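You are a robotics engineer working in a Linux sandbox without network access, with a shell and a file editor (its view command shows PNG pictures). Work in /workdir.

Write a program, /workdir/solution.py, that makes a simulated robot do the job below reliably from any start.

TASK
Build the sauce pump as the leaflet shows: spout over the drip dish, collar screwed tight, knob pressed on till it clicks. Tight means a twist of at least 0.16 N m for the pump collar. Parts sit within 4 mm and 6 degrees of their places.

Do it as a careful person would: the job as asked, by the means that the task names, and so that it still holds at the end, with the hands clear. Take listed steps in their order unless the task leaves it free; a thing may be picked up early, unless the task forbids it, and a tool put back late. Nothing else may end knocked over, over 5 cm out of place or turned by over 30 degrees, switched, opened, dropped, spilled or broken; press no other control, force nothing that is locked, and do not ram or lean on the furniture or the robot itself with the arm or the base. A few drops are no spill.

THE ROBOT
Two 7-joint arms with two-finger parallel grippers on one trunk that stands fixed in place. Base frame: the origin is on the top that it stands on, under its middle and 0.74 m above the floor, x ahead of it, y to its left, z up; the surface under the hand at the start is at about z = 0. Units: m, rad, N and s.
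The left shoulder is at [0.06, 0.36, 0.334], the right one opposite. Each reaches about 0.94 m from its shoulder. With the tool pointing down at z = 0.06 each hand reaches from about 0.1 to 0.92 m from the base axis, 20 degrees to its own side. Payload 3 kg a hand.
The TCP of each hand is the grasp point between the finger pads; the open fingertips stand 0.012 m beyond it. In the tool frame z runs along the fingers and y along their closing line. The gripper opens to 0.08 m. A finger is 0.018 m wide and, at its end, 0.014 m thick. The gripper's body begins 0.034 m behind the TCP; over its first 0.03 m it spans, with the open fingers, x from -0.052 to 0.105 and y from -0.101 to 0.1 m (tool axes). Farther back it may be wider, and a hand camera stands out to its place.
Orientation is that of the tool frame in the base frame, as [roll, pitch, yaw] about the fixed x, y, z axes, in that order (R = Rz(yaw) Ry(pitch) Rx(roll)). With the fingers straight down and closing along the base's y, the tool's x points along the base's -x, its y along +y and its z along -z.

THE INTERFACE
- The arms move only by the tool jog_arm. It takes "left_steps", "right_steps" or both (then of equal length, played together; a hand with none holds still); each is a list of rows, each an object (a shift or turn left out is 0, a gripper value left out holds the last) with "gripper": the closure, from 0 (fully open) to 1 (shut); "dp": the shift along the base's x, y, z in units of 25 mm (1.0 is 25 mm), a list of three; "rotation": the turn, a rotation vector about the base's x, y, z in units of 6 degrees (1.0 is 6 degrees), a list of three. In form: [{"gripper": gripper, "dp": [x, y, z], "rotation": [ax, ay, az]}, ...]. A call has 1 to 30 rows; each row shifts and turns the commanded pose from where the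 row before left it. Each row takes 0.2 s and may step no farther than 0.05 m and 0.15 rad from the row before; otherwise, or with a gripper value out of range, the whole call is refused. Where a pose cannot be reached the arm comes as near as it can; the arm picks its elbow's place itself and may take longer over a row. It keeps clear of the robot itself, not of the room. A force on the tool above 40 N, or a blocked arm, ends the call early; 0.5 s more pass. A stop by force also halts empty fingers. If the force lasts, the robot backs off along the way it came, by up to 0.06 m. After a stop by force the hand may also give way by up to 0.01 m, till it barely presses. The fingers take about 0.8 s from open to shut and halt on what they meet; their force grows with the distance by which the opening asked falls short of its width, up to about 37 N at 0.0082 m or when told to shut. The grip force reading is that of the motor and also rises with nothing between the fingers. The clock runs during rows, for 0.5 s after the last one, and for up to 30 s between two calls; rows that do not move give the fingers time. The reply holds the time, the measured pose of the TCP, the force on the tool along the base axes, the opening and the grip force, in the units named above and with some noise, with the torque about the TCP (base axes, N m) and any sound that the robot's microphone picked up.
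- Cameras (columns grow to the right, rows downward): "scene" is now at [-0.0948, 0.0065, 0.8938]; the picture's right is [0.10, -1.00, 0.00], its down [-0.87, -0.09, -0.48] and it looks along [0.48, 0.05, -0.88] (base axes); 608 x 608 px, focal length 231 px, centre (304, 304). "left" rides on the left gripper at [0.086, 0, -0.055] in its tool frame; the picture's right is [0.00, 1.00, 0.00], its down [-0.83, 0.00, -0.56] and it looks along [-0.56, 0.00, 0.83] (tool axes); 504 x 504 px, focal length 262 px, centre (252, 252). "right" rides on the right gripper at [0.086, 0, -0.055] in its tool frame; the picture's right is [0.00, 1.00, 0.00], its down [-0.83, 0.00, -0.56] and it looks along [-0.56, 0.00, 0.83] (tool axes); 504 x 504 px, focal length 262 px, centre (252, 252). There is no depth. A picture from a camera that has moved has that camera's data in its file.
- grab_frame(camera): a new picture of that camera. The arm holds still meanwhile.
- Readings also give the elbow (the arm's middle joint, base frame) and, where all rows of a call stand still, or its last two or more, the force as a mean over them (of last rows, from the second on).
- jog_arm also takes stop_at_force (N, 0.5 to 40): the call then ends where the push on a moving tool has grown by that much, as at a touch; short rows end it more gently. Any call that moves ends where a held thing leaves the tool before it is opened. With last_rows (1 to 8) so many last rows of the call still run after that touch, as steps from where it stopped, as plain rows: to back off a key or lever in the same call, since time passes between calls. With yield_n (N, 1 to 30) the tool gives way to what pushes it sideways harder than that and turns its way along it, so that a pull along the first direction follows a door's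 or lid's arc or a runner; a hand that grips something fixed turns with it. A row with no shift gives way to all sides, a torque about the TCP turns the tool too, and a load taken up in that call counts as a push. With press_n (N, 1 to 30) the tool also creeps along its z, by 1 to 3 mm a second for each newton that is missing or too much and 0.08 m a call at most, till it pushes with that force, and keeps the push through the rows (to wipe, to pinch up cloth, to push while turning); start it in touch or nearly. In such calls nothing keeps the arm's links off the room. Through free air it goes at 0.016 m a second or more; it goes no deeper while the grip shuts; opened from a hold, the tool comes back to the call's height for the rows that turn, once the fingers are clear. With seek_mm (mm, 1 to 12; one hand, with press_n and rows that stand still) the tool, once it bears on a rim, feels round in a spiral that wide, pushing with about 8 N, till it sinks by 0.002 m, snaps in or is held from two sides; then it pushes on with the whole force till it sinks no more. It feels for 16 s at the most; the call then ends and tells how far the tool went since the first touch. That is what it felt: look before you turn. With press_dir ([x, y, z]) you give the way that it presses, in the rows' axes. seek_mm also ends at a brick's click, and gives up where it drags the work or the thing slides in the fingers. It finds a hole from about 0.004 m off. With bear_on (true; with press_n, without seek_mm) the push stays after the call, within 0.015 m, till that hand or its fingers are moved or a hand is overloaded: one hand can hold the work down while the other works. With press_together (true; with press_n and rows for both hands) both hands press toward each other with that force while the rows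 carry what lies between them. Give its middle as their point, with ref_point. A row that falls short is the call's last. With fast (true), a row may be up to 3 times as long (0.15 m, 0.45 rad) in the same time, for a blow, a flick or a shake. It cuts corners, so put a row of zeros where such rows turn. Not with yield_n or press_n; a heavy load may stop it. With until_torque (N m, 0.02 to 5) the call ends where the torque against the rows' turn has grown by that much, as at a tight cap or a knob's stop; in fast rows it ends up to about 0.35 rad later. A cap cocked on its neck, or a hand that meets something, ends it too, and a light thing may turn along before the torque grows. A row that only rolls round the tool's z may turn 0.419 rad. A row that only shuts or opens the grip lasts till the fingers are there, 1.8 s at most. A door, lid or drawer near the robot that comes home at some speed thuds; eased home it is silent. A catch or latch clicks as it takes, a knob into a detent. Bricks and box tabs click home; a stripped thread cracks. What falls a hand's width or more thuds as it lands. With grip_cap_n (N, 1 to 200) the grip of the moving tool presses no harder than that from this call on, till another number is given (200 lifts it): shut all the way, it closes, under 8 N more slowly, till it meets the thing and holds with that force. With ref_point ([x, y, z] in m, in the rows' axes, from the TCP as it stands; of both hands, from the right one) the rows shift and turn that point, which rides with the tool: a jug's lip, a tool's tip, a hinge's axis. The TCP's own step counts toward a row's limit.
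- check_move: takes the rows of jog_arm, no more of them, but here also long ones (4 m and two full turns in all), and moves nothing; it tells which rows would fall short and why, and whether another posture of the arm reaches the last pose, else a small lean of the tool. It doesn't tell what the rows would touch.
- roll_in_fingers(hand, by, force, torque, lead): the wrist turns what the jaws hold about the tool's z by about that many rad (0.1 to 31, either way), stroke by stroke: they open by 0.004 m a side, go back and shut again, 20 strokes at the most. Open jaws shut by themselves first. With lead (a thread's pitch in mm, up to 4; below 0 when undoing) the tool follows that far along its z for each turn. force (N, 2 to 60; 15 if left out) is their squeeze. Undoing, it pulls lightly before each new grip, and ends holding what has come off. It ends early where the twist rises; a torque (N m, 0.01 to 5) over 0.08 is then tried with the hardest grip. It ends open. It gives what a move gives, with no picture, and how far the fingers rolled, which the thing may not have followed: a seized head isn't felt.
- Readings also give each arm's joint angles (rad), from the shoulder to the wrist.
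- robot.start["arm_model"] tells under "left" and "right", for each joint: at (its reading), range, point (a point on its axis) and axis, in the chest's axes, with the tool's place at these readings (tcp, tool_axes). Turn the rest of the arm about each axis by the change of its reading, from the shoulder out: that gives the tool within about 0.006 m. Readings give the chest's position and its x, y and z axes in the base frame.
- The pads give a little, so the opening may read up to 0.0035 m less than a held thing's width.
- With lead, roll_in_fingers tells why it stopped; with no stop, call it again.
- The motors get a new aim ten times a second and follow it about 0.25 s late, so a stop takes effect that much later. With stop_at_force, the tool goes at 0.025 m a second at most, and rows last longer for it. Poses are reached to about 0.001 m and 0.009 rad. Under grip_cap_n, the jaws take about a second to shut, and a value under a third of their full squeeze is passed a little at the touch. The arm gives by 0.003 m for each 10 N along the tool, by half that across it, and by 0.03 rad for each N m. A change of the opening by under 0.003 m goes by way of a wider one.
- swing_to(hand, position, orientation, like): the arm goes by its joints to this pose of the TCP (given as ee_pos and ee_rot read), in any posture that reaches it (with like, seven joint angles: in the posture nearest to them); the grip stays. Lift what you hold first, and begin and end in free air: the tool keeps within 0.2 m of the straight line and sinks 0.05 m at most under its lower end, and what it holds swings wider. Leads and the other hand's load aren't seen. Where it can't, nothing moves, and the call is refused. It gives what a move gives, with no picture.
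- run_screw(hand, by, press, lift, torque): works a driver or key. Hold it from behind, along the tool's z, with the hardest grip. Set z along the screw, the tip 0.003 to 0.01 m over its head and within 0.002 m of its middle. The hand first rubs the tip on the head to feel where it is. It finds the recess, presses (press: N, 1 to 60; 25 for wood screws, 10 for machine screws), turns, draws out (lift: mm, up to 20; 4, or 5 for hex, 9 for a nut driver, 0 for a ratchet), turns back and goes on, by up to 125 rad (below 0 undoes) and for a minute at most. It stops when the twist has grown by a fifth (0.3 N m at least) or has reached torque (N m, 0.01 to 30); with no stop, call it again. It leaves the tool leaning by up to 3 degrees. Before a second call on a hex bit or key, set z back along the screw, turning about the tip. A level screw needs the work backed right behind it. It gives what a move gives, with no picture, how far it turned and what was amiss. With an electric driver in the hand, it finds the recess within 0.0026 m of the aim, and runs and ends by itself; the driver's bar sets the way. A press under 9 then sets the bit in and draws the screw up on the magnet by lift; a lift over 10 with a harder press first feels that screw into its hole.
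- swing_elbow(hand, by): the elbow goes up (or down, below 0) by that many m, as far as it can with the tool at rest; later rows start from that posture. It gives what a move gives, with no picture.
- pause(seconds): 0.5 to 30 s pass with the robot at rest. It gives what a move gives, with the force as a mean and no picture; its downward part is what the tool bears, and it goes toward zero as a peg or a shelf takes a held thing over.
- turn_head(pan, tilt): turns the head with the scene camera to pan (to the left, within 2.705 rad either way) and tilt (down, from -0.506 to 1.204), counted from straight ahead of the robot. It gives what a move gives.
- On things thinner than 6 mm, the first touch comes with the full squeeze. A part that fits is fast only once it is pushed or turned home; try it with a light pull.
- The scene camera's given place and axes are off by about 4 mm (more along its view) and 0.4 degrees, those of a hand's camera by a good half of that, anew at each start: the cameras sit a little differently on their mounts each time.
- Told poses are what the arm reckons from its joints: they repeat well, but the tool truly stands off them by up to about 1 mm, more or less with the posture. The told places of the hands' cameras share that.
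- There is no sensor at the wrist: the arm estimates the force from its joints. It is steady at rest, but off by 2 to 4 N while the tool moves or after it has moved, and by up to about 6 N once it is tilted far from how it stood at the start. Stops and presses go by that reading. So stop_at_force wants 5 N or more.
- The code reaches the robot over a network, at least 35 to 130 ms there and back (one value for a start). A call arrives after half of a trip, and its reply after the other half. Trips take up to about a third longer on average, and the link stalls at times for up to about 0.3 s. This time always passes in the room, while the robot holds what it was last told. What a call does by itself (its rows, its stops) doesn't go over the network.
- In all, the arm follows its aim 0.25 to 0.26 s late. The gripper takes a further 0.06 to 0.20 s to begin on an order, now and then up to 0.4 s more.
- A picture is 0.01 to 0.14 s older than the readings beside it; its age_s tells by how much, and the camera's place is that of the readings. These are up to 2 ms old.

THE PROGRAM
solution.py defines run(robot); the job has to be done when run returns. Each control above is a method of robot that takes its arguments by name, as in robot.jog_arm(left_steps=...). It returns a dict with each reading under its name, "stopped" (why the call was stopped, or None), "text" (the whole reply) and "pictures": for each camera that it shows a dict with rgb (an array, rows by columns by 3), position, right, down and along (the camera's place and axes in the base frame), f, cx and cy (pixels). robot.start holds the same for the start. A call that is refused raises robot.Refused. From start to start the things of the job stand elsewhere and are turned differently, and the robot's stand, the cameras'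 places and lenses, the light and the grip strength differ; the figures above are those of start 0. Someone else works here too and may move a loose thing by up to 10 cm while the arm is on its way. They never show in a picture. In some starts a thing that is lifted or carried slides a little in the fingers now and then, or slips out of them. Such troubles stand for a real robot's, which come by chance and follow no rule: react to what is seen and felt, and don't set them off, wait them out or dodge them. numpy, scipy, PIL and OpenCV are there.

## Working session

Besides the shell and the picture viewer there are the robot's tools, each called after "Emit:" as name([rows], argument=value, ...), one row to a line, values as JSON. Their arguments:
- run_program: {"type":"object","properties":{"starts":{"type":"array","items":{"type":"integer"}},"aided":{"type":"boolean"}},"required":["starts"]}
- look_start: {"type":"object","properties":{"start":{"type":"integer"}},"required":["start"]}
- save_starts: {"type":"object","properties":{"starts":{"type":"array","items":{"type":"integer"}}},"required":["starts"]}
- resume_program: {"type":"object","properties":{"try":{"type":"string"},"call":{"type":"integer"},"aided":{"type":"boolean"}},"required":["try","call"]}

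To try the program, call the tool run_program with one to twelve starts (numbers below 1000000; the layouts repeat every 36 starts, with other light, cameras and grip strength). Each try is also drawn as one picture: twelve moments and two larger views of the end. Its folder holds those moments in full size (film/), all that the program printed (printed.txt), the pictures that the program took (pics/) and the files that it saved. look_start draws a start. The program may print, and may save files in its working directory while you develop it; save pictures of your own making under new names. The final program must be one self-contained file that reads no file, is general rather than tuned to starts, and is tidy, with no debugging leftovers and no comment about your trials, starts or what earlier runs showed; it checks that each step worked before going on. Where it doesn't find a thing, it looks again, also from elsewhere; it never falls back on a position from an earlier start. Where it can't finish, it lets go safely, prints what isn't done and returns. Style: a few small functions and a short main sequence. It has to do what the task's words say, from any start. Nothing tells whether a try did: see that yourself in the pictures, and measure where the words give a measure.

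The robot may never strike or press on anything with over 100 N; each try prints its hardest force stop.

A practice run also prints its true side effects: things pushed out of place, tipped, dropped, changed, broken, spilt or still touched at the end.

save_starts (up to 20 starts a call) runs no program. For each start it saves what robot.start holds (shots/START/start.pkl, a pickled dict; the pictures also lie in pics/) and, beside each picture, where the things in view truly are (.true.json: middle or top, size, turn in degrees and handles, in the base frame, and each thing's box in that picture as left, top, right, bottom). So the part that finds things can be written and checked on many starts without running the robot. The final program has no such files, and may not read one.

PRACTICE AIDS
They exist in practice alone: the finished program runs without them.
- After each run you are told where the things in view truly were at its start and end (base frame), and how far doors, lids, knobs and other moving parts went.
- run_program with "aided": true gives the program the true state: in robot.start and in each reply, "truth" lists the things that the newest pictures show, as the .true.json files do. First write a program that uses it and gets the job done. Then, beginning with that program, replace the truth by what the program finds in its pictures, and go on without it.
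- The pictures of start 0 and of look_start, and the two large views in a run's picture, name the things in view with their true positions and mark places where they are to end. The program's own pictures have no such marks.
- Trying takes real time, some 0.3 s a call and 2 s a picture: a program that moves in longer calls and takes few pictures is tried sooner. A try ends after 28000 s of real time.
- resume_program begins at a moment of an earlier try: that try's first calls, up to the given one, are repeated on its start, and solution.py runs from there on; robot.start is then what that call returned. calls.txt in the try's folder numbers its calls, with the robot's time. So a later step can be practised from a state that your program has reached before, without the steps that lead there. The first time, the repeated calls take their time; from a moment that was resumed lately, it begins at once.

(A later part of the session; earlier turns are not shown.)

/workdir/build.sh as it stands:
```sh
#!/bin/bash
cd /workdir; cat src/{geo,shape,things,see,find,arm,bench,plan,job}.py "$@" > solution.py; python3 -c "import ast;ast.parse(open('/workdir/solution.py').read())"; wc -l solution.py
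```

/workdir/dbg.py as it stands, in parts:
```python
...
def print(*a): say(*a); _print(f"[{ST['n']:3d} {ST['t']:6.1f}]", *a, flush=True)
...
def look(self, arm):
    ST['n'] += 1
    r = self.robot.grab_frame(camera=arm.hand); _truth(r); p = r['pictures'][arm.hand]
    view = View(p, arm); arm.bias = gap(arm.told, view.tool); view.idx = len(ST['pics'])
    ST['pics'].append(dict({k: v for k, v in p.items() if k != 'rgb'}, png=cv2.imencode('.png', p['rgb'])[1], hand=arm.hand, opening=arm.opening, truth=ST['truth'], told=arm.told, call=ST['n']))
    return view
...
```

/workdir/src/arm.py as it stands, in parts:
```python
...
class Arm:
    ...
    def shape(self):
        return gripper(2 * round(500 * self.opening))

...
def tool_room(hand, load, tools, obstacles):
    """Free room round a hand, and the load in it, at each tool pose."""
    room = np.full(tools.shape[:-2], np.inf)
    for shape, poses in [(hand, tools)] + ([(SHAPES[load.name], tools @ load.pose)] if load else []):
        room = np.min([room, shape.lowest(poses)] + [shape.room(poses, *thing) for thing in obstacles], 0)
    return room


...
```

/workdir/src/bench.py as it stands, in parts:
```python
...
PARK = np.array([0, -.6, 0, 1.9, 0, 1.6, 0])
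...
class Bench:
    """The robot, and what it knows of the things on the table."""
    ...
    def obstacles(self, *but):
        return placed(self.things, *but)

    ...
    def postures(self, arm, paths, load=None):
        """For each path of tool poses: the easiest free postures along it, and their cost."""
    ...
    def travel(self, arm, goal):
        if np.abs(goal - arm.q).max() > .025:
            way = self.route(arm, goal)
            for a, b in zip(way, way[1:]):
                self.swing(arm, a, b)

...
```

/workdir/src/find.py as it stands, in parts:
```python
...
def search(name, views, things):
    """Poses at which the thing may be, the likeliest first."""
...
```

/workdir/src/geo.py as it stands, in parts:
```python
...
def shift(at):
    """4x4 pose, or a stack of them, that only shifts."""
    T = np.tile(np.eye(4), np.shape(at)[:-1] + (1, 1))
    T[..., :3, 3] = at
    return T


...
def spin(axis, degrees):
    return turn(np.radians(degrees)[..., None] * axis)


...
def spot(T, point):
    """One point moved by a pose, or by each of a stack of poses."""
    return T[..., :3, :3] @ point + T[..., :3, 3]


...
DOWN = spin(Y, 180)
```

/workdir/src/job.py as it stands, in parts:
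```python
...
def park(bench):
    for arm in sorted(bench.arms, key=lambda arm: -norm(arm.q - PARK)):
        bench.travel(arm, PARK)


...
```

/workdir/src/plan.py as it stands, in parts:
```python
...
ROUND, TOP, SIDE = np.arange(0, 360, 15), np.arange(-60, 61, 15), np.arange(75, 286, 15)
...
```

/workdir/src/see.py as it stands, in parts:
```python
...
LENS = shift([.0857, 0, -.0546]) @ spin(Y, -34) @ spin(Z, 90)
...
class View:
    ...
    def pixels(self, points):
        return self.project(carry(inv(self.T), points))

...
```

Emit:
run_program(starts=[77,80,85,88,92,94,101,103], aided=true)

```text
start 77: the program ran to its end; ended at 677 s after 327 calls; force stops 0; side effects: none; picture: runs/028_start77/film.png
truly, at the start (base frame, m): pump stand middle [0.311, 0.071, 0.05], turned 79.0 degrees; sauce jar middle [0.232, 0.366, 0.066], turned 164.0 degrees; pump body middle [0.261, 0.24, 0.078], turned -90.0 degrees; pump spring middle [0.426, -0.249, 0.038], turned -51.0 degrees; pump plunger middle [0.158, -0.23, 0.052], turned 63.0 degrees; pump collar middle [0.177, -0.145, 0.016], turned -99.0 degrees; pump knob middle [0.346, -0.304, 0.015], turned 18.0 degrees; pump leaflet middle [0.555, 0.074, 0.133], turned -90.0 degrees; pump parts board middle [0.282, -0.17, 0.014], turned -90.0 degrees; press base middle [0.382, -0.49, 0.051], turned -90.0 degrees
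truly, at the end (base frame, m): pump stand middle [0.311, 0.071, 0.05], turned 79.0 degrees; sauce jar middle [0.283, 0.077, 0.073], turned -102.0 degrees; pump body middle [0.303, 0.072, 0.097], turned 78.0 degrees; pump plunger middle [0.282, 0.077, 0.162], turned 7.0 degrees; pump collar middle [0.282, 0.077, 0.163], turned -151.0 degrees; pump knob middle [0.282, 0.077, 0.217], turned -72.0 degrees
[ 92  136.2] Mishap: the jar doesn't go in.
[274  590.6] Mishap: the fingers missed the knob.
[279  599.2] Mishap: the knob isn't where it was.
[327  677.3] END cpu 122 MB 521

start 80: the program ran to its end; ended at 509 s after 212 calls; force stops 0; side effects: none; picture: runs/028_start80/film.png
truly, at the start (base frame, m): pump stand middle [0.329, -0.049, 0.05], turned -89.0 degrees; sauce jar middle [0.382, 0.284, 0.066], turned -91.0 degrees; pump body middle [0.371, 0.157, 0.033], turned -37.0 degrees; pump spring middle [0.452, -0.347, 0.038], turned 47.0 degrees; pump plunger middle [0.21, -0.325, 0.052], turned -50.0 degrees; pump collar middle [0.212, -0.204, 0.013], turned -144.0 degrees; pump knob middle [0.4, -0.152, 0.016], turned 161.0 degrees; pump leaflet middle [0.61, -0.024, 0.133], turned -92.0 degrees; pump parts board middle [0.332, -0.27, 0.014], turned -90.0 degrees; press base middle [0.432, -0.59, 0.051], turned -90.0 degrees; pump jar board middle [0.332, 0.19, 0.024], turned -90.0 degrees
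truly, at the end (base frame, m): pump stand middle [0.329, -0.049, 0.05], turned -89.0 degrees; sauce jar middle [0.358, -0.048, 0.073], turned -90.0 degrees; pump body middle [0.337, -0.048, 0.097], turned -90.0 degrees; pump plunger middle [0.358, -0.048, 0.162], turned -96.0 degrees; pump collar middle [0.358, -0.048, 0.163], turned 143.0 degrees; pump knob middle [0.358, -0.048, 0.217], turned -175.0 degrees
[212  509.4] END cpu 99 MB 522

start 85: the program ran to its end; ended at 520 s after 237 calls; force stops 0; side effects: none; picture: runs/028_start85/film.png
truly, at the start (base frame, m): pump stand middle [0.349, -0.019, 0.05], turned 91.0 degrees; sauce jar middle [0.377, 0.259, 0.066], turned -114.0 degrees; pump body middle [0.266, 0.152, 0.028], turned -84.0 degrees; pump spring middle [0.47, -0.228, 0.012], turned 94.0 degrees; pump plunger middle [0.429, -0.158, 0.06], turned -90.0 degrees; pump collar middle [0.365, -0.34, 0.014], turned 127.0 degrees; pump knob middle [0.33, -0.186, 0.023], turned -54.0 degrees; pump leaflet middle [0.605, 0.082, 0.133], turned -90.0 degrees; press base middle [0.432, -0.54, 0.051], turned -90.0 degrees; pump parts board middle [0.332, -0.22, 0.014], turned -90.0 degrees; pump jar board middle [0.332, 0.24, 0.024], turned -90.0 degrees
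truly, at the end (base frame, m): pump stand middle [0.349, -0.019, 0.05], turned 91.0 degrees; sauce jar middle [0.318, -0.02, 0.073], turned 91.0 degrees; pump body middle [0.339, -0.019, 0.097], turned 92.0 degrees; pump collar middle [0.318, -0.02, 0.163], turned 39.0 degrees; pump knob middle [0.318, -0.02, 0.217], turned -22.0 degrees
[237  520.4] END cpu 94 MB 536

start 88: the program ran to its end; ended at 571 s after 233 calls; force stops 0; side effects: none; picture: runs/028_start88/film.png
truly, at the start (base frame, m): pump stand middle [0.336, 0.107, 0.05], turned -91.0 degrees; sauce jar middle [0.269, 0.458, 0.064], turned 54.0 degrees; pump body middle [0.283, 0.268, 0.03], turned 115.0 degrees; pump spring middle [0.395, -0.15, 0.046], turned -95.0 degrees; pump plunger middle [0.337, -0.29, 0.052], turned 20.0 degrees; pump collar middle [0.157, -0.097, 0.009], turned 18.0 degrees; pump knob middle [0.351, -0.002, 0.016], turned -31.0 degrees; pump leaflet middle [0.582, 0.04, 0.133], turned -95.0 degrees; pump parts board middle [0.332, -0.12, 0.014], turned -90.0 degrees; pump jar board middle [0.332, 0.34, 0.024], turned -90.0 degrees; press base middle [0.432, -0.44, 0.051], turned -90.0 degrees
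truly, at the end (base frame, m): pump stand middle [0.336, 0.107, 0.05], turned -91.0 degrees; sauce jar middle [0.366, 0.106, 0.073], turned 88.0 degrees; pump body middle [0.345, 0.106, 0.097], turned -91.0 degrees; pump plunger middle [0.366, 0.105, 0.162], turned 31.0 degrees; pump collar middle [0.366, 0.106, 0.163], turned 46.0 degrees; pump knob middle [0.366, 0.105, 0.217], turned -16.0 degrees
[ 26   70.2] Mishap: the jar isn't where it was.
[233  570.5] END cpu 131 MB 558

start 92: the program ran to its end; ended at 595 s after 250 calls; force stops 0; side effects: none; picture: runs/028_start92/film.png
truly, at the start (base frame, m): pump stand middle [0.261, 0.059, 0.05], turned 84.0 degrees; sauce jar middle [0.328, 0.363, 0.066], turned -159.0 degrees; pump body middle [0.261, 0.24, 0.078], turned -90.0 degrees; pump spring middle [0.144, -0.074, 0.012], turned 90.0 degrees; pump plunger middle [0.165, -0.282, 0.052], turned 13.0 degrees; pump collar middle [0.424, -0.192, 0.009], turned -73.0 degrees; pump knob middle [0.309, -0.18, 0.023], turned -147.0 degrees; pump leaflet middle [0.553, 0.154, 0.133], turned -93.0 degrees; pump jar board middle [0.282, 0.29, 0.024], turned -90.0 degrees
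truly, at the end (base frame, m): pump stand middle [0.261, 0.059, 0.05], turned 84.0 degrees; sauce jar middle [0.233, 0.062, 0.073], turned -96.0 degrees; pump body middle [0.254, 0.06, 0.097], turned 84.0 degrees; pump spring middle [0.165, -0.014, 0.013], turned 82.0 degrees; pump plunger middle [0.165, -0.282, 0.052], turned 13.0 degrees; pump collar middle [0.424, -0.192, 0.009], turned -73.0 degrees; pump knob middle [0.309, -0.18, 0.023], turned -147.0 degrees
[ 98  193.2] Mishap: the left hand was stopped in row 4 (left hand): the held thing left the tool; the commanded pose is now the measured one.
[124  230.9] Mishap: no hand can take hold of the spring.
[150  334.1] Mishap: no hand can take hold of the spring.
[177  406.2] Mishap: no hand can take hold of the spring.
[201  467.3] Mishap: no hand can take hold of the spring.
[226  528.3] Mishap: no hand can take hold of the spring.
[250  594.8] Mishap: no hand can take hold of the spring.
[250  594.8] Not done: install the spring.
[250  594.8] Not done: install the plunger.
[250  594.8] Not done: install the collar.
[250  594.8] Not done: tighten the collar.
[250  594.8] Not done: install the knob.
[250  594.8] END cpu 528 MB 608

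start 94: the program ran to its end; ended at 666 s after 321 calls; force stops 0; side effects: none; picture: runs/028_start94/film.png
truly, at the start (base frame, m): pump stand middle [0.307, 0.089, 0.05], turned -94.0 degrees; sauce jar middle [0.253, 0.399, 0.066], turned 35.0 degrees; pump body middle [0.261, 0.29, 0.078], turned -90.0 degrees; valve ball middle [0.4, 0.209, 0.008], turned 12.0 degrees; pump spring middle [0.177, -0.267, 0.038], turned 134.0 degrees; pump plunger middle [0.421, -0.132, 0.052], turned 12.0 degrees; pump collar middle [0.392, -0.06, 0.015], turned -36.0 degrees; pump knob middle [0.047, -0.079, 0.015], turned 70.0 degrees; pump leaflet middle [0.562, 0.092, 0.133], turned -91.0 degrees; pump parts board middle [0.282, -0.12, 0.014], turned -90.0 degrees; press base middle [0.382, -0.44, 0.051], turned -90.0 degrees; pump jar board middle [0.282, 0.34, 0.024], turned -90.0 degrees
truly, at the end (base frame, m): pump stand middle [0.307, 0.089, 0.05], turned -94.0 degrees; sauce jar middle [0.338, 0.086, 0.073], turned -93.0 degrees; pump body middle [0.317, 0.087, 0.097], turned -92.0 degrees; pump collar middle [0.338, 0.086, 0.163], turned 78.0 degrees; pump knob middle [0.339, 0.086, 0.217], turned -150.0 degrees
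[ 26   68.1] Mishap: the jar isn't where it was.
[119  228.4] Mishap: the body doesn't sit in its place.
[260  574.5] Mishap: the left arm was stopped: stopped (left hand): the held thing left the tool; the commanded pose is now the measured one.
[321  666.1] END cpu 144 MB 562

start 101: the program ran to its end; ended at 1103 s after 474 calls; force stops 0; side effects: none; picture: runs/028_start101/film.png
truly, at the start (base frame, m): pump stand middle [0.222, 0.11, 0.05], turned -90.0 degrees; sauce jar middle [0.281, 0.442, 0.066], turned -122.0 degrees; pump body middle [0.267, 0.238, 0.028], turned -67.0 degrees; valve ball middle [0.365, 0.139, 0.008], turned 86.0 degrees; pump spring middle [0.068, -0.158, 0.038], turned 22.0 degrees; pump plunger middle [0.253, -0.277, 0.052], turned 174.0 degrees; pump collar middle [0.157, -0.248, 0.009], turned -180.0 degrees; pump knob middle [0.241, -0.191, 0.023], turned -69.0 degrees; pump leaflet middle [0.506, 0.04, 0.133], turned -88.0 degrees; pump jar board middle [0.232, 0.34, 0.024], turned -90.0 degrees; pump parts board middle [0.225, -0.117, 0.014], turned -91.0 degrees; press base middle [0.332, -0.44, 0.051], turned -90.0 degrees
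truly, at the end (base frame, m): pump stand middle [0.222, 0.11, 0.05], turned -90.0 degrees; sauce jar middle [0.254, 0.11, 0.073], turned -90.0 degrees; pump body middle [0.233, 0.11, 0.097], turned -90.0 degrees; pump plunger middle [0.253, -0.277, 0.052], turned 174.0 degrees; pump collar middle [0.157, -0.248, 0.009], turned -180.0 degrees; pump knob middle [0.241, -0.191, 0.023], turned -69.0 degrees
[ 28   70.7] Mishap: the jar isn't where it was.
[ 56  143.2] Mishap: the jar isn't where it was.
[ 87  220.5] Mishap: the jar isn't where it was.
[234  506.8] Mishap: the spring hasn't dropped into the body.
[258  564.5] Mishap: the spring isn't where it was.
[335  748.8] Mishap: the spring isn't where it was.
[386  878.2] Mishap: the spring isn't where it was.
[412  947.1] Mishap: the spring isn't where it was.
[441 1023.6] Mishap: the spring isn't where it was.
[473 1098.0] Mishap: the spring isn't where it was.
[474 1103.5] Not done: install the spring.
[474 1103.5] Not done: install the plunger.
[474 1103.5] Not done: install the collar.
[474 1103.5] Not done: tighten the collar.
[474 1103.5] Not done: install the knob.
[474 1103.5] END cpu 599 MB 909

start 103: the program ran to its end; ended at 926 s after 396 calls; force stops 0; side effects: none; picture: runs/028_start103/film.png
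truly, at the start (base frame, m): pump stand middle [0.281, 0.14, 0.05], turned 102.0 degrees; sauce jar middle [0.379, 0.472, 0.066], turned -92.0 degrees; pump body middle [0.318, 0.293, 0.03], turned 159.0 degrees; pump spring middle [0.4, 0.017, 0.046], turned 61.0 degrees; pump plunger middle [0.45, 0.216, 0.052], turned -118.0 degrees; pump collar middle [0.234, -0.193, 0.013], turned -55.0 degrees; pump knob middle [0.479, -0.109, 0.015], turned -49.0 degrees; pump leaflet middle [0.592, 0.178, 0.133], turned -90.0 degrees; pump jar board middle [0.332, 0.39, 0.024], turned -90.0 degrees; pump parts board middle [0.332, -0.07, 0.014], turned -90.0 degrees
truly, at the end (base frame, m): pump stand middle [0.281, 0.14, 0.05], turned 102.0 degrees; sauce jar middle [0.252, 0.133, 0.073], turned -77.0 degrees; pump body middle [0.272, 0.138, 0.097], turned 104.0 degrees; pump plunger middle [0.252, 0.133, 0.162], turned -157.0 degrees; pump collar middle [0.252, 0.133, 0.163], turned -114.0 degrees; pump knob middle [0.252, 0.133, 0.217], turned 8.0 degrees
[ 50  118.2] Mishap: the hand is blocked on its way to the body.
[ 60  148.1] Mishap: the hand is blocked on its way to the body.
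[ 96  230.2] Mishap: the hand is blocked on its way to the body.
[132  320.0] Mishap: the hand is blocked on its way to the body.
[169  413.2] Mishap: the hand is blocked on its way to the body.
[396  926.5] END cpu 288 MB 637
```

```bash
cd /workdir; W=200 ./lg 028 101 0 474 '=====|Mishap|choose|search (spring|jar)|sight|heard' | head -70; W=170 ./lg 028 101 195 213
```

```text
[1 1.8] ===== install jar
[23 33.2] search jar 3 [0.281 0.443 0.008] | err [0.5 1.3 -0.1] tilt 0.4/0 yaw 147/-122.0
[23 33.2] search spring 14 [0.067 -0.158 0.000] | err [-0.5 -0.3 -0.4] tilt 0.7/0 yaw -96/22.0
[23 33.2] choose jar 0.003 0.6s ('right', 'axis', array([-0.43, 0.27, -0.86]), 'open', 76, 'final', 1.55)
[28 70.7] #0 sight jar moved [-0.1 -1.6 0.4] [-0.1 0. 0.2] sup 0.80 rat 0.37 | err [0.5 -0.2 0.4] tilt 0.4/0 yaw 148/-122.0
[28 70.7] Mishap: the jar isn't where it was.
[52 107.0] search jar 4 [0.281 0.443 0.008] | err [0.9 1.1 -0.2] tilt 0.2/0 yaw 148/-122.0
[52 107.0] search spring 15 [0.067 -0.159 0.000] | err [-0.3 -1.1 -0.3] tilt 1.0/0 yaw -1/22.0
[52 107.0] choose jar 0.003 0.4s ('right', 'axis', array([-0.42, 0.27, -0.86]), 'open', 76, 'final', 1.74)
[56 143.2] #1 sight jar moved [-0.4 -1.3 0.6] [-0. 0.3 0.1] sup 0.81 rat 0.37 | err [0.5 -0.2 0.4] tilt 0.4/0 yaw 148/-122.0
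[56 143.2] Mishap: the jar isn't where it was.
[82 183.5] search jar 2 [0.282 0.444 0.008] | err [0.4 1.9 0.2] tilt 1.2/0 yaw 147/-122.0
[82 183.5] search spring 17 [0.066 -0.158 0.001] | err [2. -0.9 0.6] tilt 5.6/0 yaw -95/22.0
[82 183.5] choose jar 0.003 0.4s ('right', 'axis', array([-0.59, 0.39, -0.71]), 'open', 76, 'final', 2.62)
[87 220.5] #2 sight jar moved [0.1 -2.1 0.1] [-0.4 0.8 0.2] sup 0.70 rat 0.16 | err [0.5 -0.2 0.3] tilt 0.5/0 yaw 147/-122.0
[87 220.5] Mishap: the jar isn't where it was.
[112 250.9] search jar 5 [0.282 0.442 0.008] | err [1. 0.5 -0.3] tilt 0.5/0 yaw 148/-122.0
[112 250.9] search spring 16 [0.066 -0.157 0.001] | err [1.2 -0. 0.4] tilt 4.5/0 yaw 139/22.0
[112 250.9] choose jar 0.003 0.5s ('left', 'axis', array([-0.42, 0.27, -0.87]), 'open', 76, 'final', 3.04)
[115 285.3] #3 sight jar moved [-0.9 -0.1 1.1] [-0.7 -0.1 -0.2] sup 0.87 rat 0.84 | err [0.1 0.5 0.8] tilt 0.4/0 yaw 148/-122.0
[132 316.5] ===== install body
[132 316.5] choose body 0.003 0.7s ('right', 'axis', array([-0. , -0.04, -1.]), 'open', 51, 'PASS', 0.62)
[137 327.2] #12 sight body moved [-1.3 1.3 1.5] [-0.5 -2.2 -0.4] sup 0.66 rat 0.55 | err [0. 0.4 1.1] tilt 87.2/87 yaw 177/-66.0
[146 341.7] choose body 0.003 0.8s ('left', 'axis', array([0.24, -0.09, -0.97]), 'open', 53, 'final', 0.63)
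[149 349.0] #16 sight body moved [0.4 1. 0.3] [0.4 0.4 -1.1] sup 0.74 rat 0.61 | err [0.3 -0.3 -1.2] tilt 0.8/0 yaw 29/119.0
[166 387.4] ===== install ball
[166 387.4] choose ball 0.003 0.5s None
[166 387.4] choose ball 0.002 2.3s ('right', 'axis', array([-0.09, -0.09, -0.99]), 'open', 26, 'final', 1.58)
[171 397.4] #24 sight ball moved [-0.7 -2.3 0.] [0. 0. 0.] sup 0.55 rat 0.37 | err [-1.4 -0.3 -0.1] tilt 0.0/0 yaw -0/86.0
[186 418.3] R jog 1  0.682 -> [249.6 108.7 186.5] w25.2 F [1.2 0.8 0.2] ['heard: thud']
[187 421.7] ===== install spring
[187 421.7] choose spring 0.003 4.3s ('left', 'axis', array([-0.5 , -0.23, -0.84]), 'open', 44, 'final', 1.07)
[191 432.4] #31 sight spring moved [0.6 -0.5 0.] [-0.5 -0.9 0.] sup 0.33 rat 0.28 | err [1.8 -0.6 0.4] tilt 3.4/0 yaw 139/22.0
[234 506.8] search spring 16 [0.336 0.692 0.012] | err [118.8 579.4 -53.7] tilt 79.7/0 yaw 83/-27.0
[234 506.8] Mishap: the spring hasn't dropped into the body.
[254 538.7] search spring 14 [0.337 0.694 0.012] | err [119. 577.3 -50.2] tilt 73.6/0 yaw 80/-27.0
[254 538.7] choose spring 0.003 0.8s ('left', 'axis', array([-0.47, 0.1 , -0.88]), 'open', 44, 'final', 1.82)
[258 564.5] #40 sight spring moved [2.7 5.3 0.5] [-3. 1.5 11.] sup 0.03 rat 0.01 | err [121.7 582.6 -49.7] tilt 74.8/0 yaw 91/-27.0
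[258 564.5] Mishap: the spring isn't where it was.
[284 596.6] search spring 0 
[308 653.9] search spring 0 
[331 713.0] search spring 14 [0.340 0.692 0.011] | err [116.6 565.1 -46.8] tilt 67.4/0 yaw 61/-27.0
[331 713.0] choose spring 0.003 0.9s ('left', 'axis', array([0.3 , 0.28, -0.91]), 'open', 44, 'final', 1.59)
[335 748.8] #41 sight spring moved [1.5 2.3 -0.] [0.1 0.1 0.3] sup 0.00 rat 0.00 | err [120. 570.8 -47.6] tilt 69.0/0 yaw -46/-27.0
[335 748.8] Mishap: the spring isn't where it was.
[361 788.0] search spring 0 
[383 842.6] search spring 13 [0.401 0.699 0.018] | err [124.2 565.4 -37.8] tilt 63.2/0 yaw -44/-27.0
[383 842.6] choose spring 0.003 1.4s ('left', 'axis', array([0.11, 0.33, -0.94]), 'open', 44, 'final', 1.8)
[386 878.2] #42 sight spring moved [1.4 -4.5 0.2] [1.4 3.5 4.4] sup -0.01 rat -0.00 | err [116.4 559.6 -38.9] tilt 50.5/0 yaw -14/-27.0
[386 878.2] Mishap: the spring isn't where it was.
[409 913.1] search spring 15 [0.332 0.689 0.020] | err [114.9 588.3 -56.6] tilt 95.7/0 yaw 106/-27.0
[409 913.1] choose spring 0.003 0.8s ('left', 'axis', array([0.76, 0.16, -0.63]), 'open', 44, 'final', 2.21)
[412 947.1] #43 sight spring moved [0.9 -1.9 -0.2] [-3.8 -0.8 -20.5] sup 0.03 rat 0.01 | err [115.6 582.6 -53.7] tilt 100.6/0 yaw 90/-27.0
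[412 947.1] Mishap: the spring isn't where it was.
[436 986.7] search spring 13 [0.334 0.691 0.018] | err [118.3 580.9 -52.1] tilt 86.8/0 yaw 91/-27.0
[436 986.7] choose spring 0.003 0.7s ('left', 'axis', array([-0.43, 0.01, -0.9]), 'open', 44, 'final', 2.55)
[441 1023.6] #44 sight spring moved [-0.6 -6.7 0.2] [-0.1 0.3 1.3] sup 0.00 rat 0.00 | err [115.4 582.3 -57.2] tilt 86.0/0 yaw 87/-27.0
[441 1023.6] Mishap: the spring isn't where it was.
[468 1061.1] search spring 3 [0.397 0.711 0.011] | err [122.9 575. -44.1] tilt 62.0/0 yaw -36/-27.0
[468 1061.1] choose spring 0.003 1.2s ('left', 'axis', array([0.04, 0.35, -0.94]), 'open', 44, 'final', 2.31)
[471 1092.1] #45 sight spring moved [-5. -10.5 -0.6] [-1.5 1. -0.2] sup 0.08 rat 0.03 | err [117.9 564.5 -44.7] tilt 60.1/0 yaw -36/-27.0
[471 1092.1] choose spring 0.003 1.2s ('left', 'axis', array([0.22, 0.48, -0.85]), 'open', 44, 'final', 2.29)
[473 1098.0] #46 sight spring moved [-7.7 -9.6 -0.2] [3.8 6.1 12.4] sup -0.02 rat -0.01 | err [110.3 555. -44.9] tilt 60.3/0 yaw -24/-27.0
[473 1098.0] Mishap: the spring isn't where it was.
[195 438.6] #32 s_load spring moved [-0.6 -1.1 -0.3] [0.4 -2.6 -0.] sup 0.14 | err [0.8 -1.3 0.1] tilt 0.9/2 yaw 139/22.0
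[196 442.5] L jog 4 [0. 0. 60.] {saf 25} -> [72.9 -157.8 127.] w24.6 F [-0.9 -1.2 1.] 
[197 442.5] #33 s_load spring moved [0.2 0.3 0.1] [0.3 -0.1 -0.] sup 0.07 | err [1.8 -1.5 0.4] tilt 1.2/2 yaw 139/22.0
[198 445.0] L swing_to -> [278.6 -122.5 145.4] w24.6 F [0.3 -0.3 0.] 
[199 447.1] L swing_to -> [335.6 93.2 275.8] w24.6 F [1.2 0.1 0.9] 
[200 448.4] L swing_to -> [221.1 120.3 265.1] w24.6 F [0.9 -1. 0.9] 
[201 448.4] #34 s_load spring moved [-0.7 0.1 0.4] [-0.3 -1.5 -0.] sup 0.17 | err [0. -1.1 0.] tilt 1.5/1 yaw 90/-27.0
[201 448.4] #35 s_built body moved [0.8 -1.2 -0.1] sup 0.57 | err [2.5 -1.7 0.1] tilt 1.2/0 yaw -180/-90.0
[202 451.4] L jog 3 [38.6 -12.5 -0.1] {saf 15} -> [260. 108. 265.5] w24.6 F [-0.4 -0.2 0.8] 
[203 455.6] L jog 18 [-0.4 0. -26.1] {saf 6} -> [260. 107.4 238.7] w24.6 F [-1.1 -0.8 1.5] 
[204 455.6] #36 s_load spring moved [-0.2 -0.3 -0.1] [0.5 0. -0.] sup 0.18 | err [-0.2 -1.2 -0.7] tilt 0.3/2 yaw 90/-27.0
[204 455.6] #37 s_built body moved [0.5 -1.6 -0.] sup 0.64 | err [2.3 -1.9 0.1] tilt 1.2/0 yaw 180/-90.0
[205 457.2] L jog 1 [-0.2 0.4 0.] {saf 15} -> [259.5 108.6 239.] w24.6 F [-1.7 -1.2 1.2] 
[206 459.8] L jog 10 [0. -0.4 -14.5] {saf 6} -> [259.7 108.4 225.] w24.6 F [-1.6 -1.3 0.3] 
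[207 459.8] #38 s_load spring moved [-0. -0. 0.4] [0.8 0.6 -0.] sup 0.13 | err [0. -1.1 -0.3] tilt 0.9/2 yaw 90/-28.0
[207 459.8] #39 s_built body moved [0.6 -1.6 0.1] sup 0.62 | err [2.4 -1.9 0.2] tilt 1.2/0 yaw 180/-90.0
[208 461.4] L jog 1 [-0.5 0.4 0.1] {saf 15} -> [258.7 108.9 224.5] w24.6 F [-1.5 -1.4 0.] 
[209 466.6] L jog 23 [0.7 -0.4 -33.1] {saf 6} -> [258.9 109. 192.2] w24.6 F [-0.2 -1.2 0.2] 
[210 468.1] L jog 1  0.554 -> [259. 109. 192.2] w35.7 F [-0.4 -0.9 0.9] 
[211 471.4] L jog 4 [36.2 -12.2 58.6] {saf 20} -> [295.4 96.5 251.3] w35.7 F [0. -0.6 1.2] 
[212 476.1] L swing_to -> [432.1 359.3 644.4] w35.7 F [1.7 0.6 0.1] 
[213 477.2] L jog 1  0.0 -> [432.2 359.2 644.3] w79.8 F [1.8 0.6 0.1] 
```

```bash
cd /workdir && cat > exp.py <<'E'

def run(robot):
    b = Bench(robot)
    LG, _, states = pickle.load(open('/workdir/runs/028_start101/log.pkl','rb'))
    b.things.update(states[2][3]); b.things.pop('spring', None)
    for arm, m in zip(b.arms, states[2][4]): arm.mount = m
    park(b); n = 0
    for arm in b.arms:
        for h, lean in ((.075, 0), (.13, 25)):
            eye = spot(b.things['body'], .14 * Z) + h * Z
            tools = shift(eye) @ spin(Z, ROUND) @ spin(Y, lean) @ DOWN @ shift(-LENS[:3, 3])
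            tools = tools[tool_room(arm.shape(), None, tools, b.obstacles()) > .01]
            track, cost = b.postures(arm, tools[:, None])
            b.travel(arm, track[cost.argmin(), 0]); v = b.look(arm); n += 1
            uv = v.pixels(eye[None] - [0, 0, .2])[0]; print(uv, tools[cost.argmin()][:3, 2])
            im = cv2.resize(cv2.getRectSubPix(v.rgb[..., ::-1].copy(), (160, 160), tuple(map(float, uv))), None, fx=2.5, fy=2.5, interpolation=cv2.INTER_CUBIC)
            cv2.imwrite(f'peer{n}.png', im)
        b.travel(arm, PARK)
E
./build.sh dbg.py exp.py
```

```text
1508 solution.py
```

Emit:
resume_program(try="028_start101", call=166)

```text
start 101: the program ran to its end; ended at 404 s after 11 calls; force stops 0; side effects: none; picture: runs/029_start101/film.png
truly, at the start (base frame, m): pump stand middle [0.222, 0.11, 0.05], turned -90.0 degrees; sauce jar middle [0.281, 0.442, 0.066], turned -122.0 degrees; pump body middle [0.267, 0.238, 0.028], turned -67.0 degrees; valve ball middle [0.365, 0.139, 0.008], turned 86.0 degrees; pump spring middle [0.068, -0.158, 0.038], turned 22.0 degrees; pump plunger middle [0.253, -0.277, 0.052], turned 174.0 degrees; pump collar middle [0.157, -0.248, 0.009], turned -180.0 degrees; pump knob middle [0.241, -0.191, 0.023], turned -69.0 degrees; pump leaflet middle [0.506, 0.04, 0.133], turned -88.0 degrees; pump jar board middle [0.232, 0.34, 0.024], turned -90.0 degrees; pump parts board middle [0.225, -0.117, 0.014], turned -91.0 degrees; press base middle [0.332, -0.44, 0.051], turned -90.0 degrees
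truly, at the end (base frame, m): pump stand middle [0.222, 0.11, 0.05], turned -90.0 degrees; sauce jar middle [0.254, 0.11, 0.073], turned -90.0 degrees; pump body middle [0.233, 0.11, 0.097], turned -90.0 degrees; valve ball middle [0.365, 0.139, 0.008], turned 86.0 degrees; pump spring middle [0.068, -0.158, 0.038], turned 22.0 degrees; pump plunger middle [0.253, -0.277, 0.052], turned 174.0 degrees; pump collar middle [0.157, -0.248, 0.009], turned -180.0 degrees; pump knob middle [0.241, -0.191, 0.023], turned -69.0 degrees
[  3  393.3] [253.4775  73.397 ] [ 0. -0. -1.]
[  5  395.1] [252.7653 209.7411] [-0.2113  0.366  -0.9063]
[  8  399.2] [246.5599  74.3858] [ 0.  0. -1.]
[ 10  401.0] [247.5611 211.5684] [-0.2988 -0.2988 -0.9063]
```

Emit:
resume_program(try="028_start101", call=187)

```text
start 101: the program ran to its end; ended at 438 s after 11 calls; force stops 0; side effects: none; picture: runs/030_start101/film.png
truly, at the start (base frame, m): pump stand middle [0.222, 0.11, 0.05], turned -90.0 degrees; sauce jar middle [0.281, 0.442, 0.066], turned -122.0 degrees; pump body middle [0.267, 0.238, 0.028], turned -67.0 degrees; valve ball middle [0.365, 0.139, 0.008], turned 86.0 degrees; pump spring middle [0.068, -0.158, 0.038], turned 22.0 degrees; pump plunger middle [0.253, -0.277, 0.052], turned 174.0 degrees; pump collar middle [0.157, -0.248, 0.009], turned -180.0 degrees; pump knob middle [0.241, -0.191, 0.023], turned -69.0 degrees; pump leaflet middle [0.506, 0.04, 0.133], turned -88.0 degrees; pump jar board middle [0.232, 0.34, 0.024], turned -90.0 degrees; pump parts board middle [0.225, -0.117, 0.014], turned -91.0 degrees; press base middle [0.332, -0.44, 0.051], turned -90.0 degrees
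truly, at the end (base frame, m): pump stand middle [0.222, 0.11, 0.05], turned -90.0 degrees; sauce jar middle [0.254, 0.11, 0.073], turned -90.0 degrees; pump body middle [0.233, 0.11, 0.097], turned -90.0 degrees; valve ball middle [0.254, 0.11, 0.038], turned -87.0 degrees; pump spring middle [0.068, -0.158, 0.038], turned 22.0 degrees; pump plunger middle [0.253, -0.277, 0.052], turned 174.0 degrees; pump collar middle [0.157, -0.248, 0.009], turned -180.0 degrees; pump knob middle [0.241, -0.191, 0.023], turned -69.0 degrees
[  3  426.8] [253.2168  75.1336] [ 0. -0. -1.]
[  5  428.5] [253.1358 209.6767] [-0.2113  0.366  -0.9063]
[  8  432.6] [245.5472  72.7659] [ 0.  0. -1.]
[ 10  435.2] [247.2928 210.5953] [-0.2988 -0.2988 -0.9063]
```

Emit:
resume_program(try="028_start101", call=211)

```text
start 101: the program ran to its end; ended at 489 s after 11 calls; force stops 0; side effects: none; picture: runs/031_start101/film.png
truly, at the start (base frame, m): pump stand middle [0.222, 0.11, 0.05], turned -90.0 degrees; sauce jar middle [0.281, 0.442, 0.066], turned -122.0 degrees; pump body middle [0.267, 0.238, 0.028], turned -67.0 degrees; valve ball middle [0.365, 0.139, 0.008], turned 86.0 degrees; pump spring middle [0.068, -0.158, 0.038], turned 22.0 degrees; pump plunger middle [0.253, -0.277, 0.052], turned 174.0 degrees; pump collar middle [0.157, -0.248, 0.009], turned -180.0 degrees; pump knob middle [0.241, -0.191, 0.023], turned -69.0 degrees; pump leaflet middle [0.506, 0.04, 0.133], turned -88.0 degrees; pump jar board middle [0.232, 0.34, 0.024], turned -90.0 degrees; pump parts board middle [0.225, -0.117, 0.014], turned -91.0 degrees; press base middle [0.332, -0.44, 0.051], turned -90.0 degrees
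truly, at the end (base frame, m): pump stand middle [0.222, 0.11, 0.05], turned -90.0 degrees; sauce jar middle [0.254, 0.11, 0.073], turned -90.0 degrees; pump body middle [0.233, 0.11, 0.097], turned -90.0 degrees; valve ball middle [0.254, 0.11, 0.038], turned -87.0 degrees; pump spring middle [0.254, 0.11, 0.073], turned -27.0 degrees; pump plunger middle [0.253, -0.277, 0.052], turned 174.0 degrees; pump collar middle [0.157, -0.248, 0.009], turned -180.0 degrees; pump knob middle [0.241, -0.191, 0.023], turned -69.0 degrees
[  3  478.4] [251.0682  73.0146] [ 0. -0. -1.]
[  5  480.1] [252.8194 210.3414] [-0.2113  0.366  -0.9063]
[  8  485.1] [247.4983  74.7815] [ 0.  0. -1.]
[ 10  486.8] [247.9926 210.848 ] [-0.2988 -0.2988 -0.9063]
```

```bash
cd /workdir && rm -f v/a.png; python3 -c "
import cv2,numpy as np
cv2.imwrite('v/a.png',np.vstack([np.hstack([cv2.resize(cv2.imread(f'runs/{r}_start101/peer{n}.png')[50:350,50:350],(330,330)) for n in (1,2,3,4)]) for r in ('029','030','031')]))"
```

```text
(no output)
```

View /workdir/v/a.png

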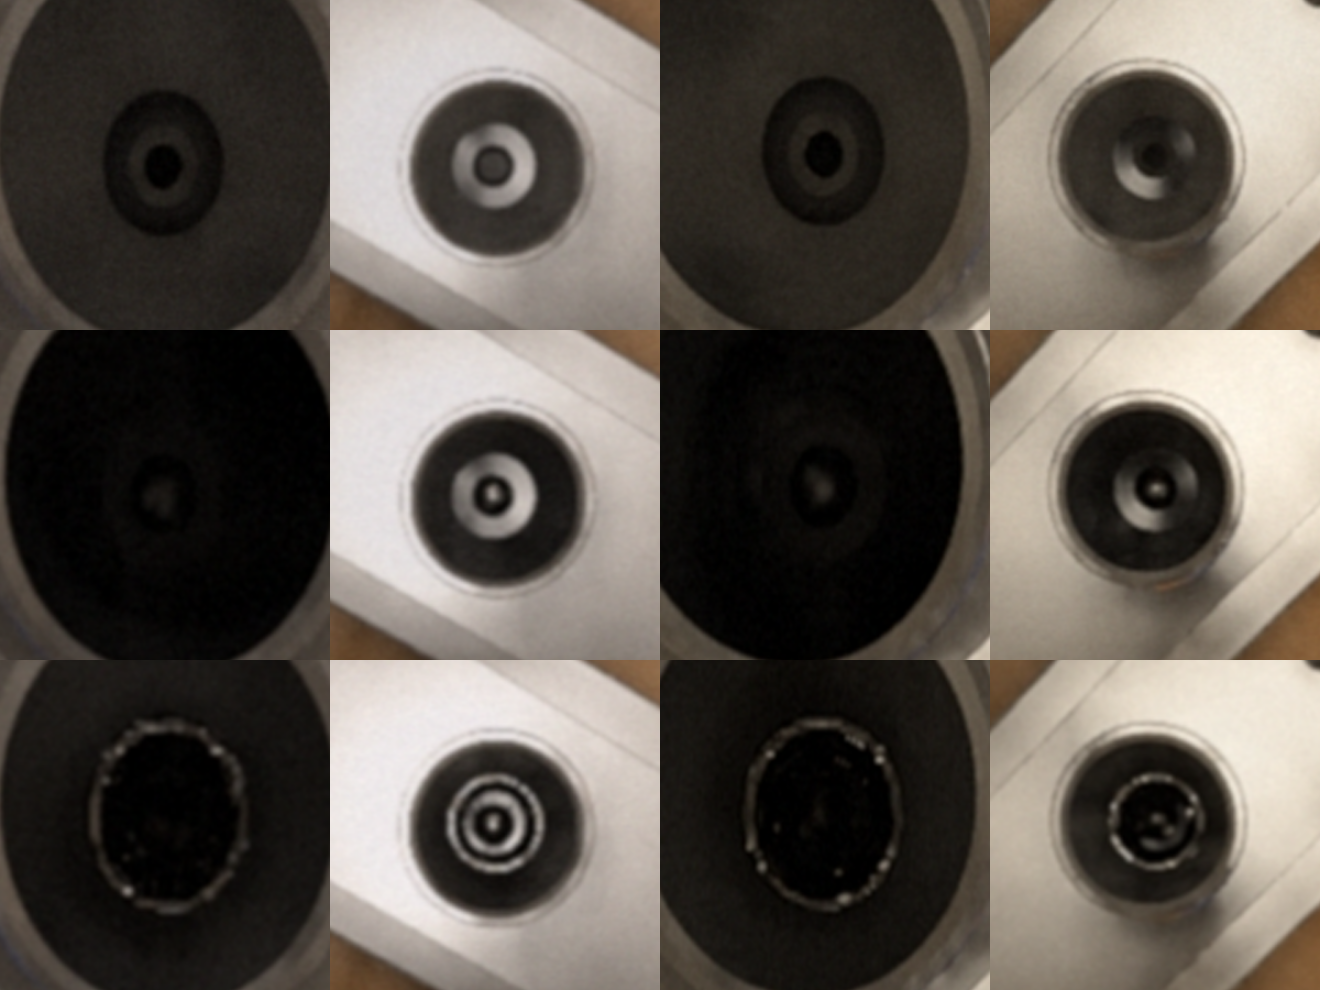

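```bash
cd /workdir && grep -h " sight " runs/02[378]_start*/full.txt | python3 -c "
import sys,re,numpy as np
D={}
for l in sys.stdin:
    m=re.search(r'sight (\w+) moved.*sup (\S+) rat (\S+) (?:\| err \[(.*?)\])?',l)
    e=np.linalg.norm([float(x) for x in m[4].split()]) if m[4] else -1
    D.setdefault(m[1],[]).append((float(m[2]),float(m[3]),e))
for n,v in D.items(): print(n,' '.join(f'{a:.2f}/{b:.2f}'.replace('0.','.')+(f'!{e:.0f}' if (e>4 and n!='body') or e<0 or e>6 else '') for a,b,e in sorted(v)))
"; W=200 ./lg 028 88 23 27 'jar';  W=200 ./lg 028 94 23 27 'jar'; W=180 ./lg 028 94 100 125; W=180 ./lg 028 103 42 60
```

```text
jar .70/.16 .71/.59 .76/.69!5 .79/.48!5 .80/.37 .81/.37 .81/.39 .82/.80 .83/.79 .83/.81 .84/.81 .87/.23 .87/.64 .87/.76 .87/.84 .87/.85 .89/.87 .89/.87 .89/.88 .89/.88 .90/.88 .92/.91 .93/.90 .97/.90
body .61/.54 .66/.55 .68/.13 .68/.15 .69/.30 .71/.32 .73/.59 .73/.63 .74/.11 .74/.61 .77/.58 .77/.63 .79/.31 .79/.32 .79/.78 .80/.38 .80/.64 .80/.74 .82/.64 .82/.66 .82/.66 .82/.67 .82/.69 .82/.70 .82/.79 .83/.35 .83/.63 .83/.65 .83/.66 .83/.67 .83/.68 .83/.69 .84/.66 .84/.67 .84/.82 .85/.30 .85/.67 .85/.68 .85/.82 .86/.38 .88/.86
ball .44/.32 .46/.31 .48/.33 .50/.42 .53/.35 .53/.36 .53/.36 .53/.40 .54/.36 .54/.39 .55/.37 .55/.37 .57/.38 .59/.39 .60/.43 .63/.48
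spring -.02/-.01!568 -.01/-.00!573 .00/.00!585 .00/.00!596 .01/.00 .03/.01!596 .03/.01!597 .08/.03!578 .14/.11 .16/.13!4 .20/.17 .21/.16!9 .26/.22 .30/.26 .30/.27 .32/.27!6 .33/.28 .33/.28!4 .36/.30 .37/.33 .44/.40 .45/.41 .48/.45 .49/.45 .53/.49 .55/.50 .55/.52
plunger .49/.17 .51/.44 .58/.08!5 .63/.09 .69/.44 .69/.63 .70/.62 .71/.61 .74/.53 .74/.65 .75/.65 .76/.54 .76/.62 .80/.74!5 .81/.64 .82/.65 .84/.80
collar .70/.63 .72/.68 .75/.69 .77/.72 .78/.73 .79/.70 .80/.70 .81/.74 .81/.75 .82/.75 .84/.72 .85/.74 .85/.75 .92/.75
knob .27/.16!8 .55/.51 .56/.46 .61/.56 .65/.62 .70/.60!11 .70/.61!10 .73/.66 .73/.70 .76/.74 .76/.74 .77/.54 .77/.69 .77/.74 .79/.76!11 .80/.76 .80/.77 .80/.77 .80/.78!11 .81/.75 .81/.76 .82/.80 .83/.78 .83/.78 .86/.82
[23 34.3] search jar 4 [0.268 0.450 0.007] | err [-0.7 -0.3 0.] tilt 7.2/7 yaw 145/54.0
[23 34.3] choose jar 0.003 0.8s ('left', 'axis', array([-0.29, -0.51, -0.81]), 'open', 21, 'final', 3.32)
[26 70.2] #0 sight jar moved [-0. -0.3 1.1] [-0.6 0.5 0.4] sup 0.87 rat 0.23 | err [-0.7 -0.6 1.1] tilt 7.8/7 yaw 145/54.0
[26 70.2] Mishap: the jar isn't where it was.
[23 32.3] search jar 3 [0.251 0.398 0.008] | err [-1.1 -1.1 -0.2] tilt 0.3/0 yaw 125/35.0
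[23 32.3] choose jar 0.003 0.7s ('left', 'axis', array([-0.41, -0.29, -0.87]), 'open', 21, 'final', 3.18)
[26 68.1] #0 sight jar moved [-1.8 -1.2 0.9] [-0.2 -0.4 -0.6] sup 0.81 rat 0.39 | err [-2.9 -2.3 0.7] tilt 0.3/0 yaw 125/35.0
[26 68.1] Mishap: the jar isn't where it was.
[100 194.9] R jog 1  0.337 -> [432.4 -358.3 644.] w53.0 F [-1. 0.5 -0.7] 
[101 197.7] R swing_to -> [296.7 279.7 208.6] w53.0 F [-1.2 0.6 -1.4] 
[102 197.7] #30 sight body moved [-2.1 3.1 -2.4] [-0.1 1.3 0.2] sup 0.82 rat 0.79 | err [-2.6 3.8 -2.3] tilt 1.7/0 yaw -180/-90.0
[103 199.5] R jog 1 [-2.6 4.5 -18.] {saf 15} -> [293. 284.2 190.1] w53.0 F [-1.3 0.1 0.3] 
[104 202.2] R jog 3 [-12.6 7.9 -52.2] {saf 10} -> [280.5 292.1 138.1] w53.0 F [-0.7 -1.5 0.7] 
[105 203.9] R jog 1  1.0 -> [280.4 291.9 138.4] w33.9 F [-0.9 -1.2 0.6] 
[106 203.9] #31 s_load body moved [3.9 -1.4 -1.2] [-1.8 -3.3 -0.5] sup 0.67 | err [1.2 1.9 -2.8] tilt 2.2/0 yaw 179/-90.0
[107 207.2] R jog 4 [0. 0. 60.] {saf 25} -> [281.3 292.3 198.3] w33.9 F [-0.7 0.8 -5.5] 
[108 207.2] #32 s_load body moved [-1.6 0.4 1.9] [1. 2.2 0.5] sup 0.73 | err [-0.7 2. -1.] tilt 0.5/0 yaw 180/-90.0
[109 209.0] R swing_to -> [353.5 235.2 247.3] w33.9 F [-0.3 0.5 -1.8] 
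[110 210.5] R swing_to -> [298.5 107.7 281.6] w33.9 F [0.1 0.7 -2.5] 
[111 210.5] #33 s_load body moved [-0.2 0.1 -0.1] [0.1 -0.1 0.1] sup 0.75 | err [-1.2 1.6 -1.3] tilt 0.3/0 yaw 176/-95.0
[111 210.5] #34 s_built jar moved [-1.3 0.6 0.2] sup 0.62 | err [-2.7 -0.5 -1.2] tilt 0.0/0 yaw 176/-94.0
[112 213.2] R jog 3 [35.8 -23.4 0.] {saf 15} -> [333.6 84. 280.6] w33.9 F [-0.8 1.5 -3.] 
[113 219.8] R jog 30 [0.4 0.3 -109.1] {saf 6} -> [333. 84.4 172.8] w33.9 F [-1.6 -0.2 -2.1] 
[114 219.8] #35 s_load body moved [0.6 -0. -0.1] [0.3 -0.4 -0.] sup 0.75 | err [-0.2 1.3 -0.5] tilt 0.4/0 yaw 176/-94.0
[114 219.8] #36 s_built jar moved [0.8 1.7 -0.1] sup 0.52 | err [-0.6 0.6 -1.5] tilt 0.1/0 yaw 174/-94.0
[115 220.9] R jog 1 [2.4 1.3 0.] {saf 15} -> [336.2 86.1 172.6] w33.9 F [-0.7 -0.3 -1.8] 
[116 223.7] R jog 11 [-0.3 -0.4 -16.3] {saf 6} -> [336.9 86.9 158.] w33.9 F [-0.3 3. 0.8] 
[117 225.1] R jog 1  0.438 -> [336.9 86.9 158.1] w44.9 F [-0.8 -0.4 -0.4] 
[118 228.4] R jog 4 [17. -11.1 67.] {saf 20} -> [353.7 74.6 223.1] w44.9 F [-0.5 -0.3 -0.7] 
[119 228.4] #37 s_built jar moved [1.3 -0.9 -0.1] sup 0.39 | err [-1.1 -2.1 -1.5] tilt 0.1/0 yaw 174/-95.0
[119 228.4] #38 confirm body moved [-1.8 5.8 -0.8] [1.2 0.8 0.6] sup 0.75 | err [-2.2 3.7 -2.] tilt 1.4/0 yaw 175/-95.0
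[119 228.4] Mishap: the body doesn't sit in its place.
[119 228.4] choose body 0.003 0.6s ('right', 'axis', array([-0.01, 0.02, -1.]), 'open', 53, 'final', 0.59)
[120 230.5] R jog 1  0.337 -> [353.1 74.9 223.] w52.9 F [-0.7 -0.4 -0.7] 
[121 231.9] R swing_to -> [336.4 86.7 227.8] w52.9 F [-1.3 0.3 0.4] 
[122 231.9] #39 sight body moved [1.9 -0.4 -0.3] [-0. -0. -0.] sup 0.80 rat 0.74 | err [-0.3 3.3 -2.3] tilt 1.4/0 yaw 175/-95.0
[123 233.5] R jog 1 [1.8 -1. -15.5] {saf 15} -> [338.7 86.7 212.2] w52.9 F [-0.7 -0.5 1.3] 
[124 236.3] R jog 3 [-0.9 0.4 -55.1] {saf 10} -> [337.9 86.4 157.1] w52.9 F [-2.2 0.2 -1.] 
[125 237.9] R jog 1  1.0 -> [337.8 86.4 157.1] w33.7 F [-1.2 0.5 -0.4] 
[42 96.5] L jog 4 [34.1 7.6 60.7] {saf 20} -> [286.5 141.3 181.4] w68.5 F [-0.3 0.1 -0.5] 
[43 96.5] #7 s_built stand moved [0.7 -0.1 0.1] sup 0.98 | err [-1. -0. 0.1] tilt 0.0/0 yaw 13/102.0
[43 96.5] #8 confirm jar moved [-0.2 0.7 -0.3] [-0. -0. 0.3] sup 0.78 | err [-1.5 -0.6 -0.8] tilt 0.0/0 yaw 13/-77.0
[43 96.5] ===== install body
[43 96.5] choose body 0.003 0.5s None
[43 96.5] choose body 0.002 7.9s ('right', 'axis', array([0.01, -0.1 , -1.]), 'open', 43, 'PASS', 1.45)
[44 107.5] L swing_to -> [431.9 360.3 644.1] w68.5 F [0.6 1.5 0.1] 
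[45 108.8] R jog 1  0.462 -> [432.3 -358.4 644.1] w43.0 F [-0.8 1.4 0.7] 
[46 111.3] R swing_to -> [489.4 -44.5 443.1] w43.0 F [0. 1. 1.2] 
[47 113.5] R swing_to -> [297.2 285.6 112.3] w43.0 F [-0.3 2. 0.5] 
[48 113.5] #9 sight body moved [1.2 1.3 -1.7] [-0.1 -0.3 -0.] sup 0.82 rat 0.67 | err [-1.3 0.9 -1.9] tilt 79.0/79 yaw 69/159.0
[49 115.3] R jog 1 [1.5 -0. -17.5] {saf 15} -> [299. 285.1 95.2] w43.0 F [-0.3 0.7 1.1] 
[50 118.2] R jog 3 [-0.1 -5.4 -54.9] {saf 10} -> [298.9 280.9 50.1] w43.0 F [-0.7 -0.2 0.1] STOP3 force 
[50 118.2] Mishap: the hand is blocked on its way to the body.
[51 119.9] R jog 1  0.325 -> [298.9 281.8 50.8] w53.9 F [0.9 -1.4 2.5] 
[52 123.3] R jog 4 [-1. 7. 69.6] {saf 20} -> [297.1 288.4 119.5] w54.0 F [-1.4 0.4 0.6] 
[52 123.3] choose body 0.003 0.4s None
[52 123.3] choose body 0.002 7.7s ('right', 'axis', array([0.07, -0.02, -1.]), 'open', 51, 'PASS', 1.79)
[53 132.6] R jog 1  0.362 -> [297.1 288.4 119.3] w51.0 F [-1.4 -0.1 1.1] 
[54 133.7] R swing_to -> [293.7 281.4 110.8] w51.0 F [0.8 0.3 0.8] 
[55 133.7] #10 sight body moved [0.1 6.5 -0.4] [0. 0.6 -0.8] sup 0.83 rat 0.67 | err [-1.1 0.4 -2.2] tilt 78.5/79 yaw 69/158.0
[55 133.7] choose body 0.003 0.3s None
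[55 133.7] choose body 0.002 7.4s ('right', 'axis', array([0.08, 0.08, -0.99]), 'open', 43, 'PASS', 1.76)
[56 142.7] R jog 1  0.462 -> [293.2 281.2 110.3] w43.0 F [-0.1 0.9 -0.1] 
[57 143.7] R swing_to -> [292.7 280. 109.3] w43.0 F [-1.4 0.7 1.4] 
[58 143.7] #11 sight body moved [0.1 0.2 -0.1] [0.1 -0.2 -0.] sup 0.82 rat 0.64 | err [-1. 0.6 -2.3] tilt 78.6/79 yaw 69/158.0
[59 145.3] R jog 1 [1.4 0. -15.5] {saf 15} -> [294.2 280. 93.1] w43.0 F [0.6 0.9 0.9] 
[60 148.1] R jog 3 [4.5 4.8 -54.] {saf 10} -> [298.6 284.9 42.9] w42.3 F [1. -0.1 8.2] 
[60 148.1] Mishap: the hand is blocked on its way to the body.
```

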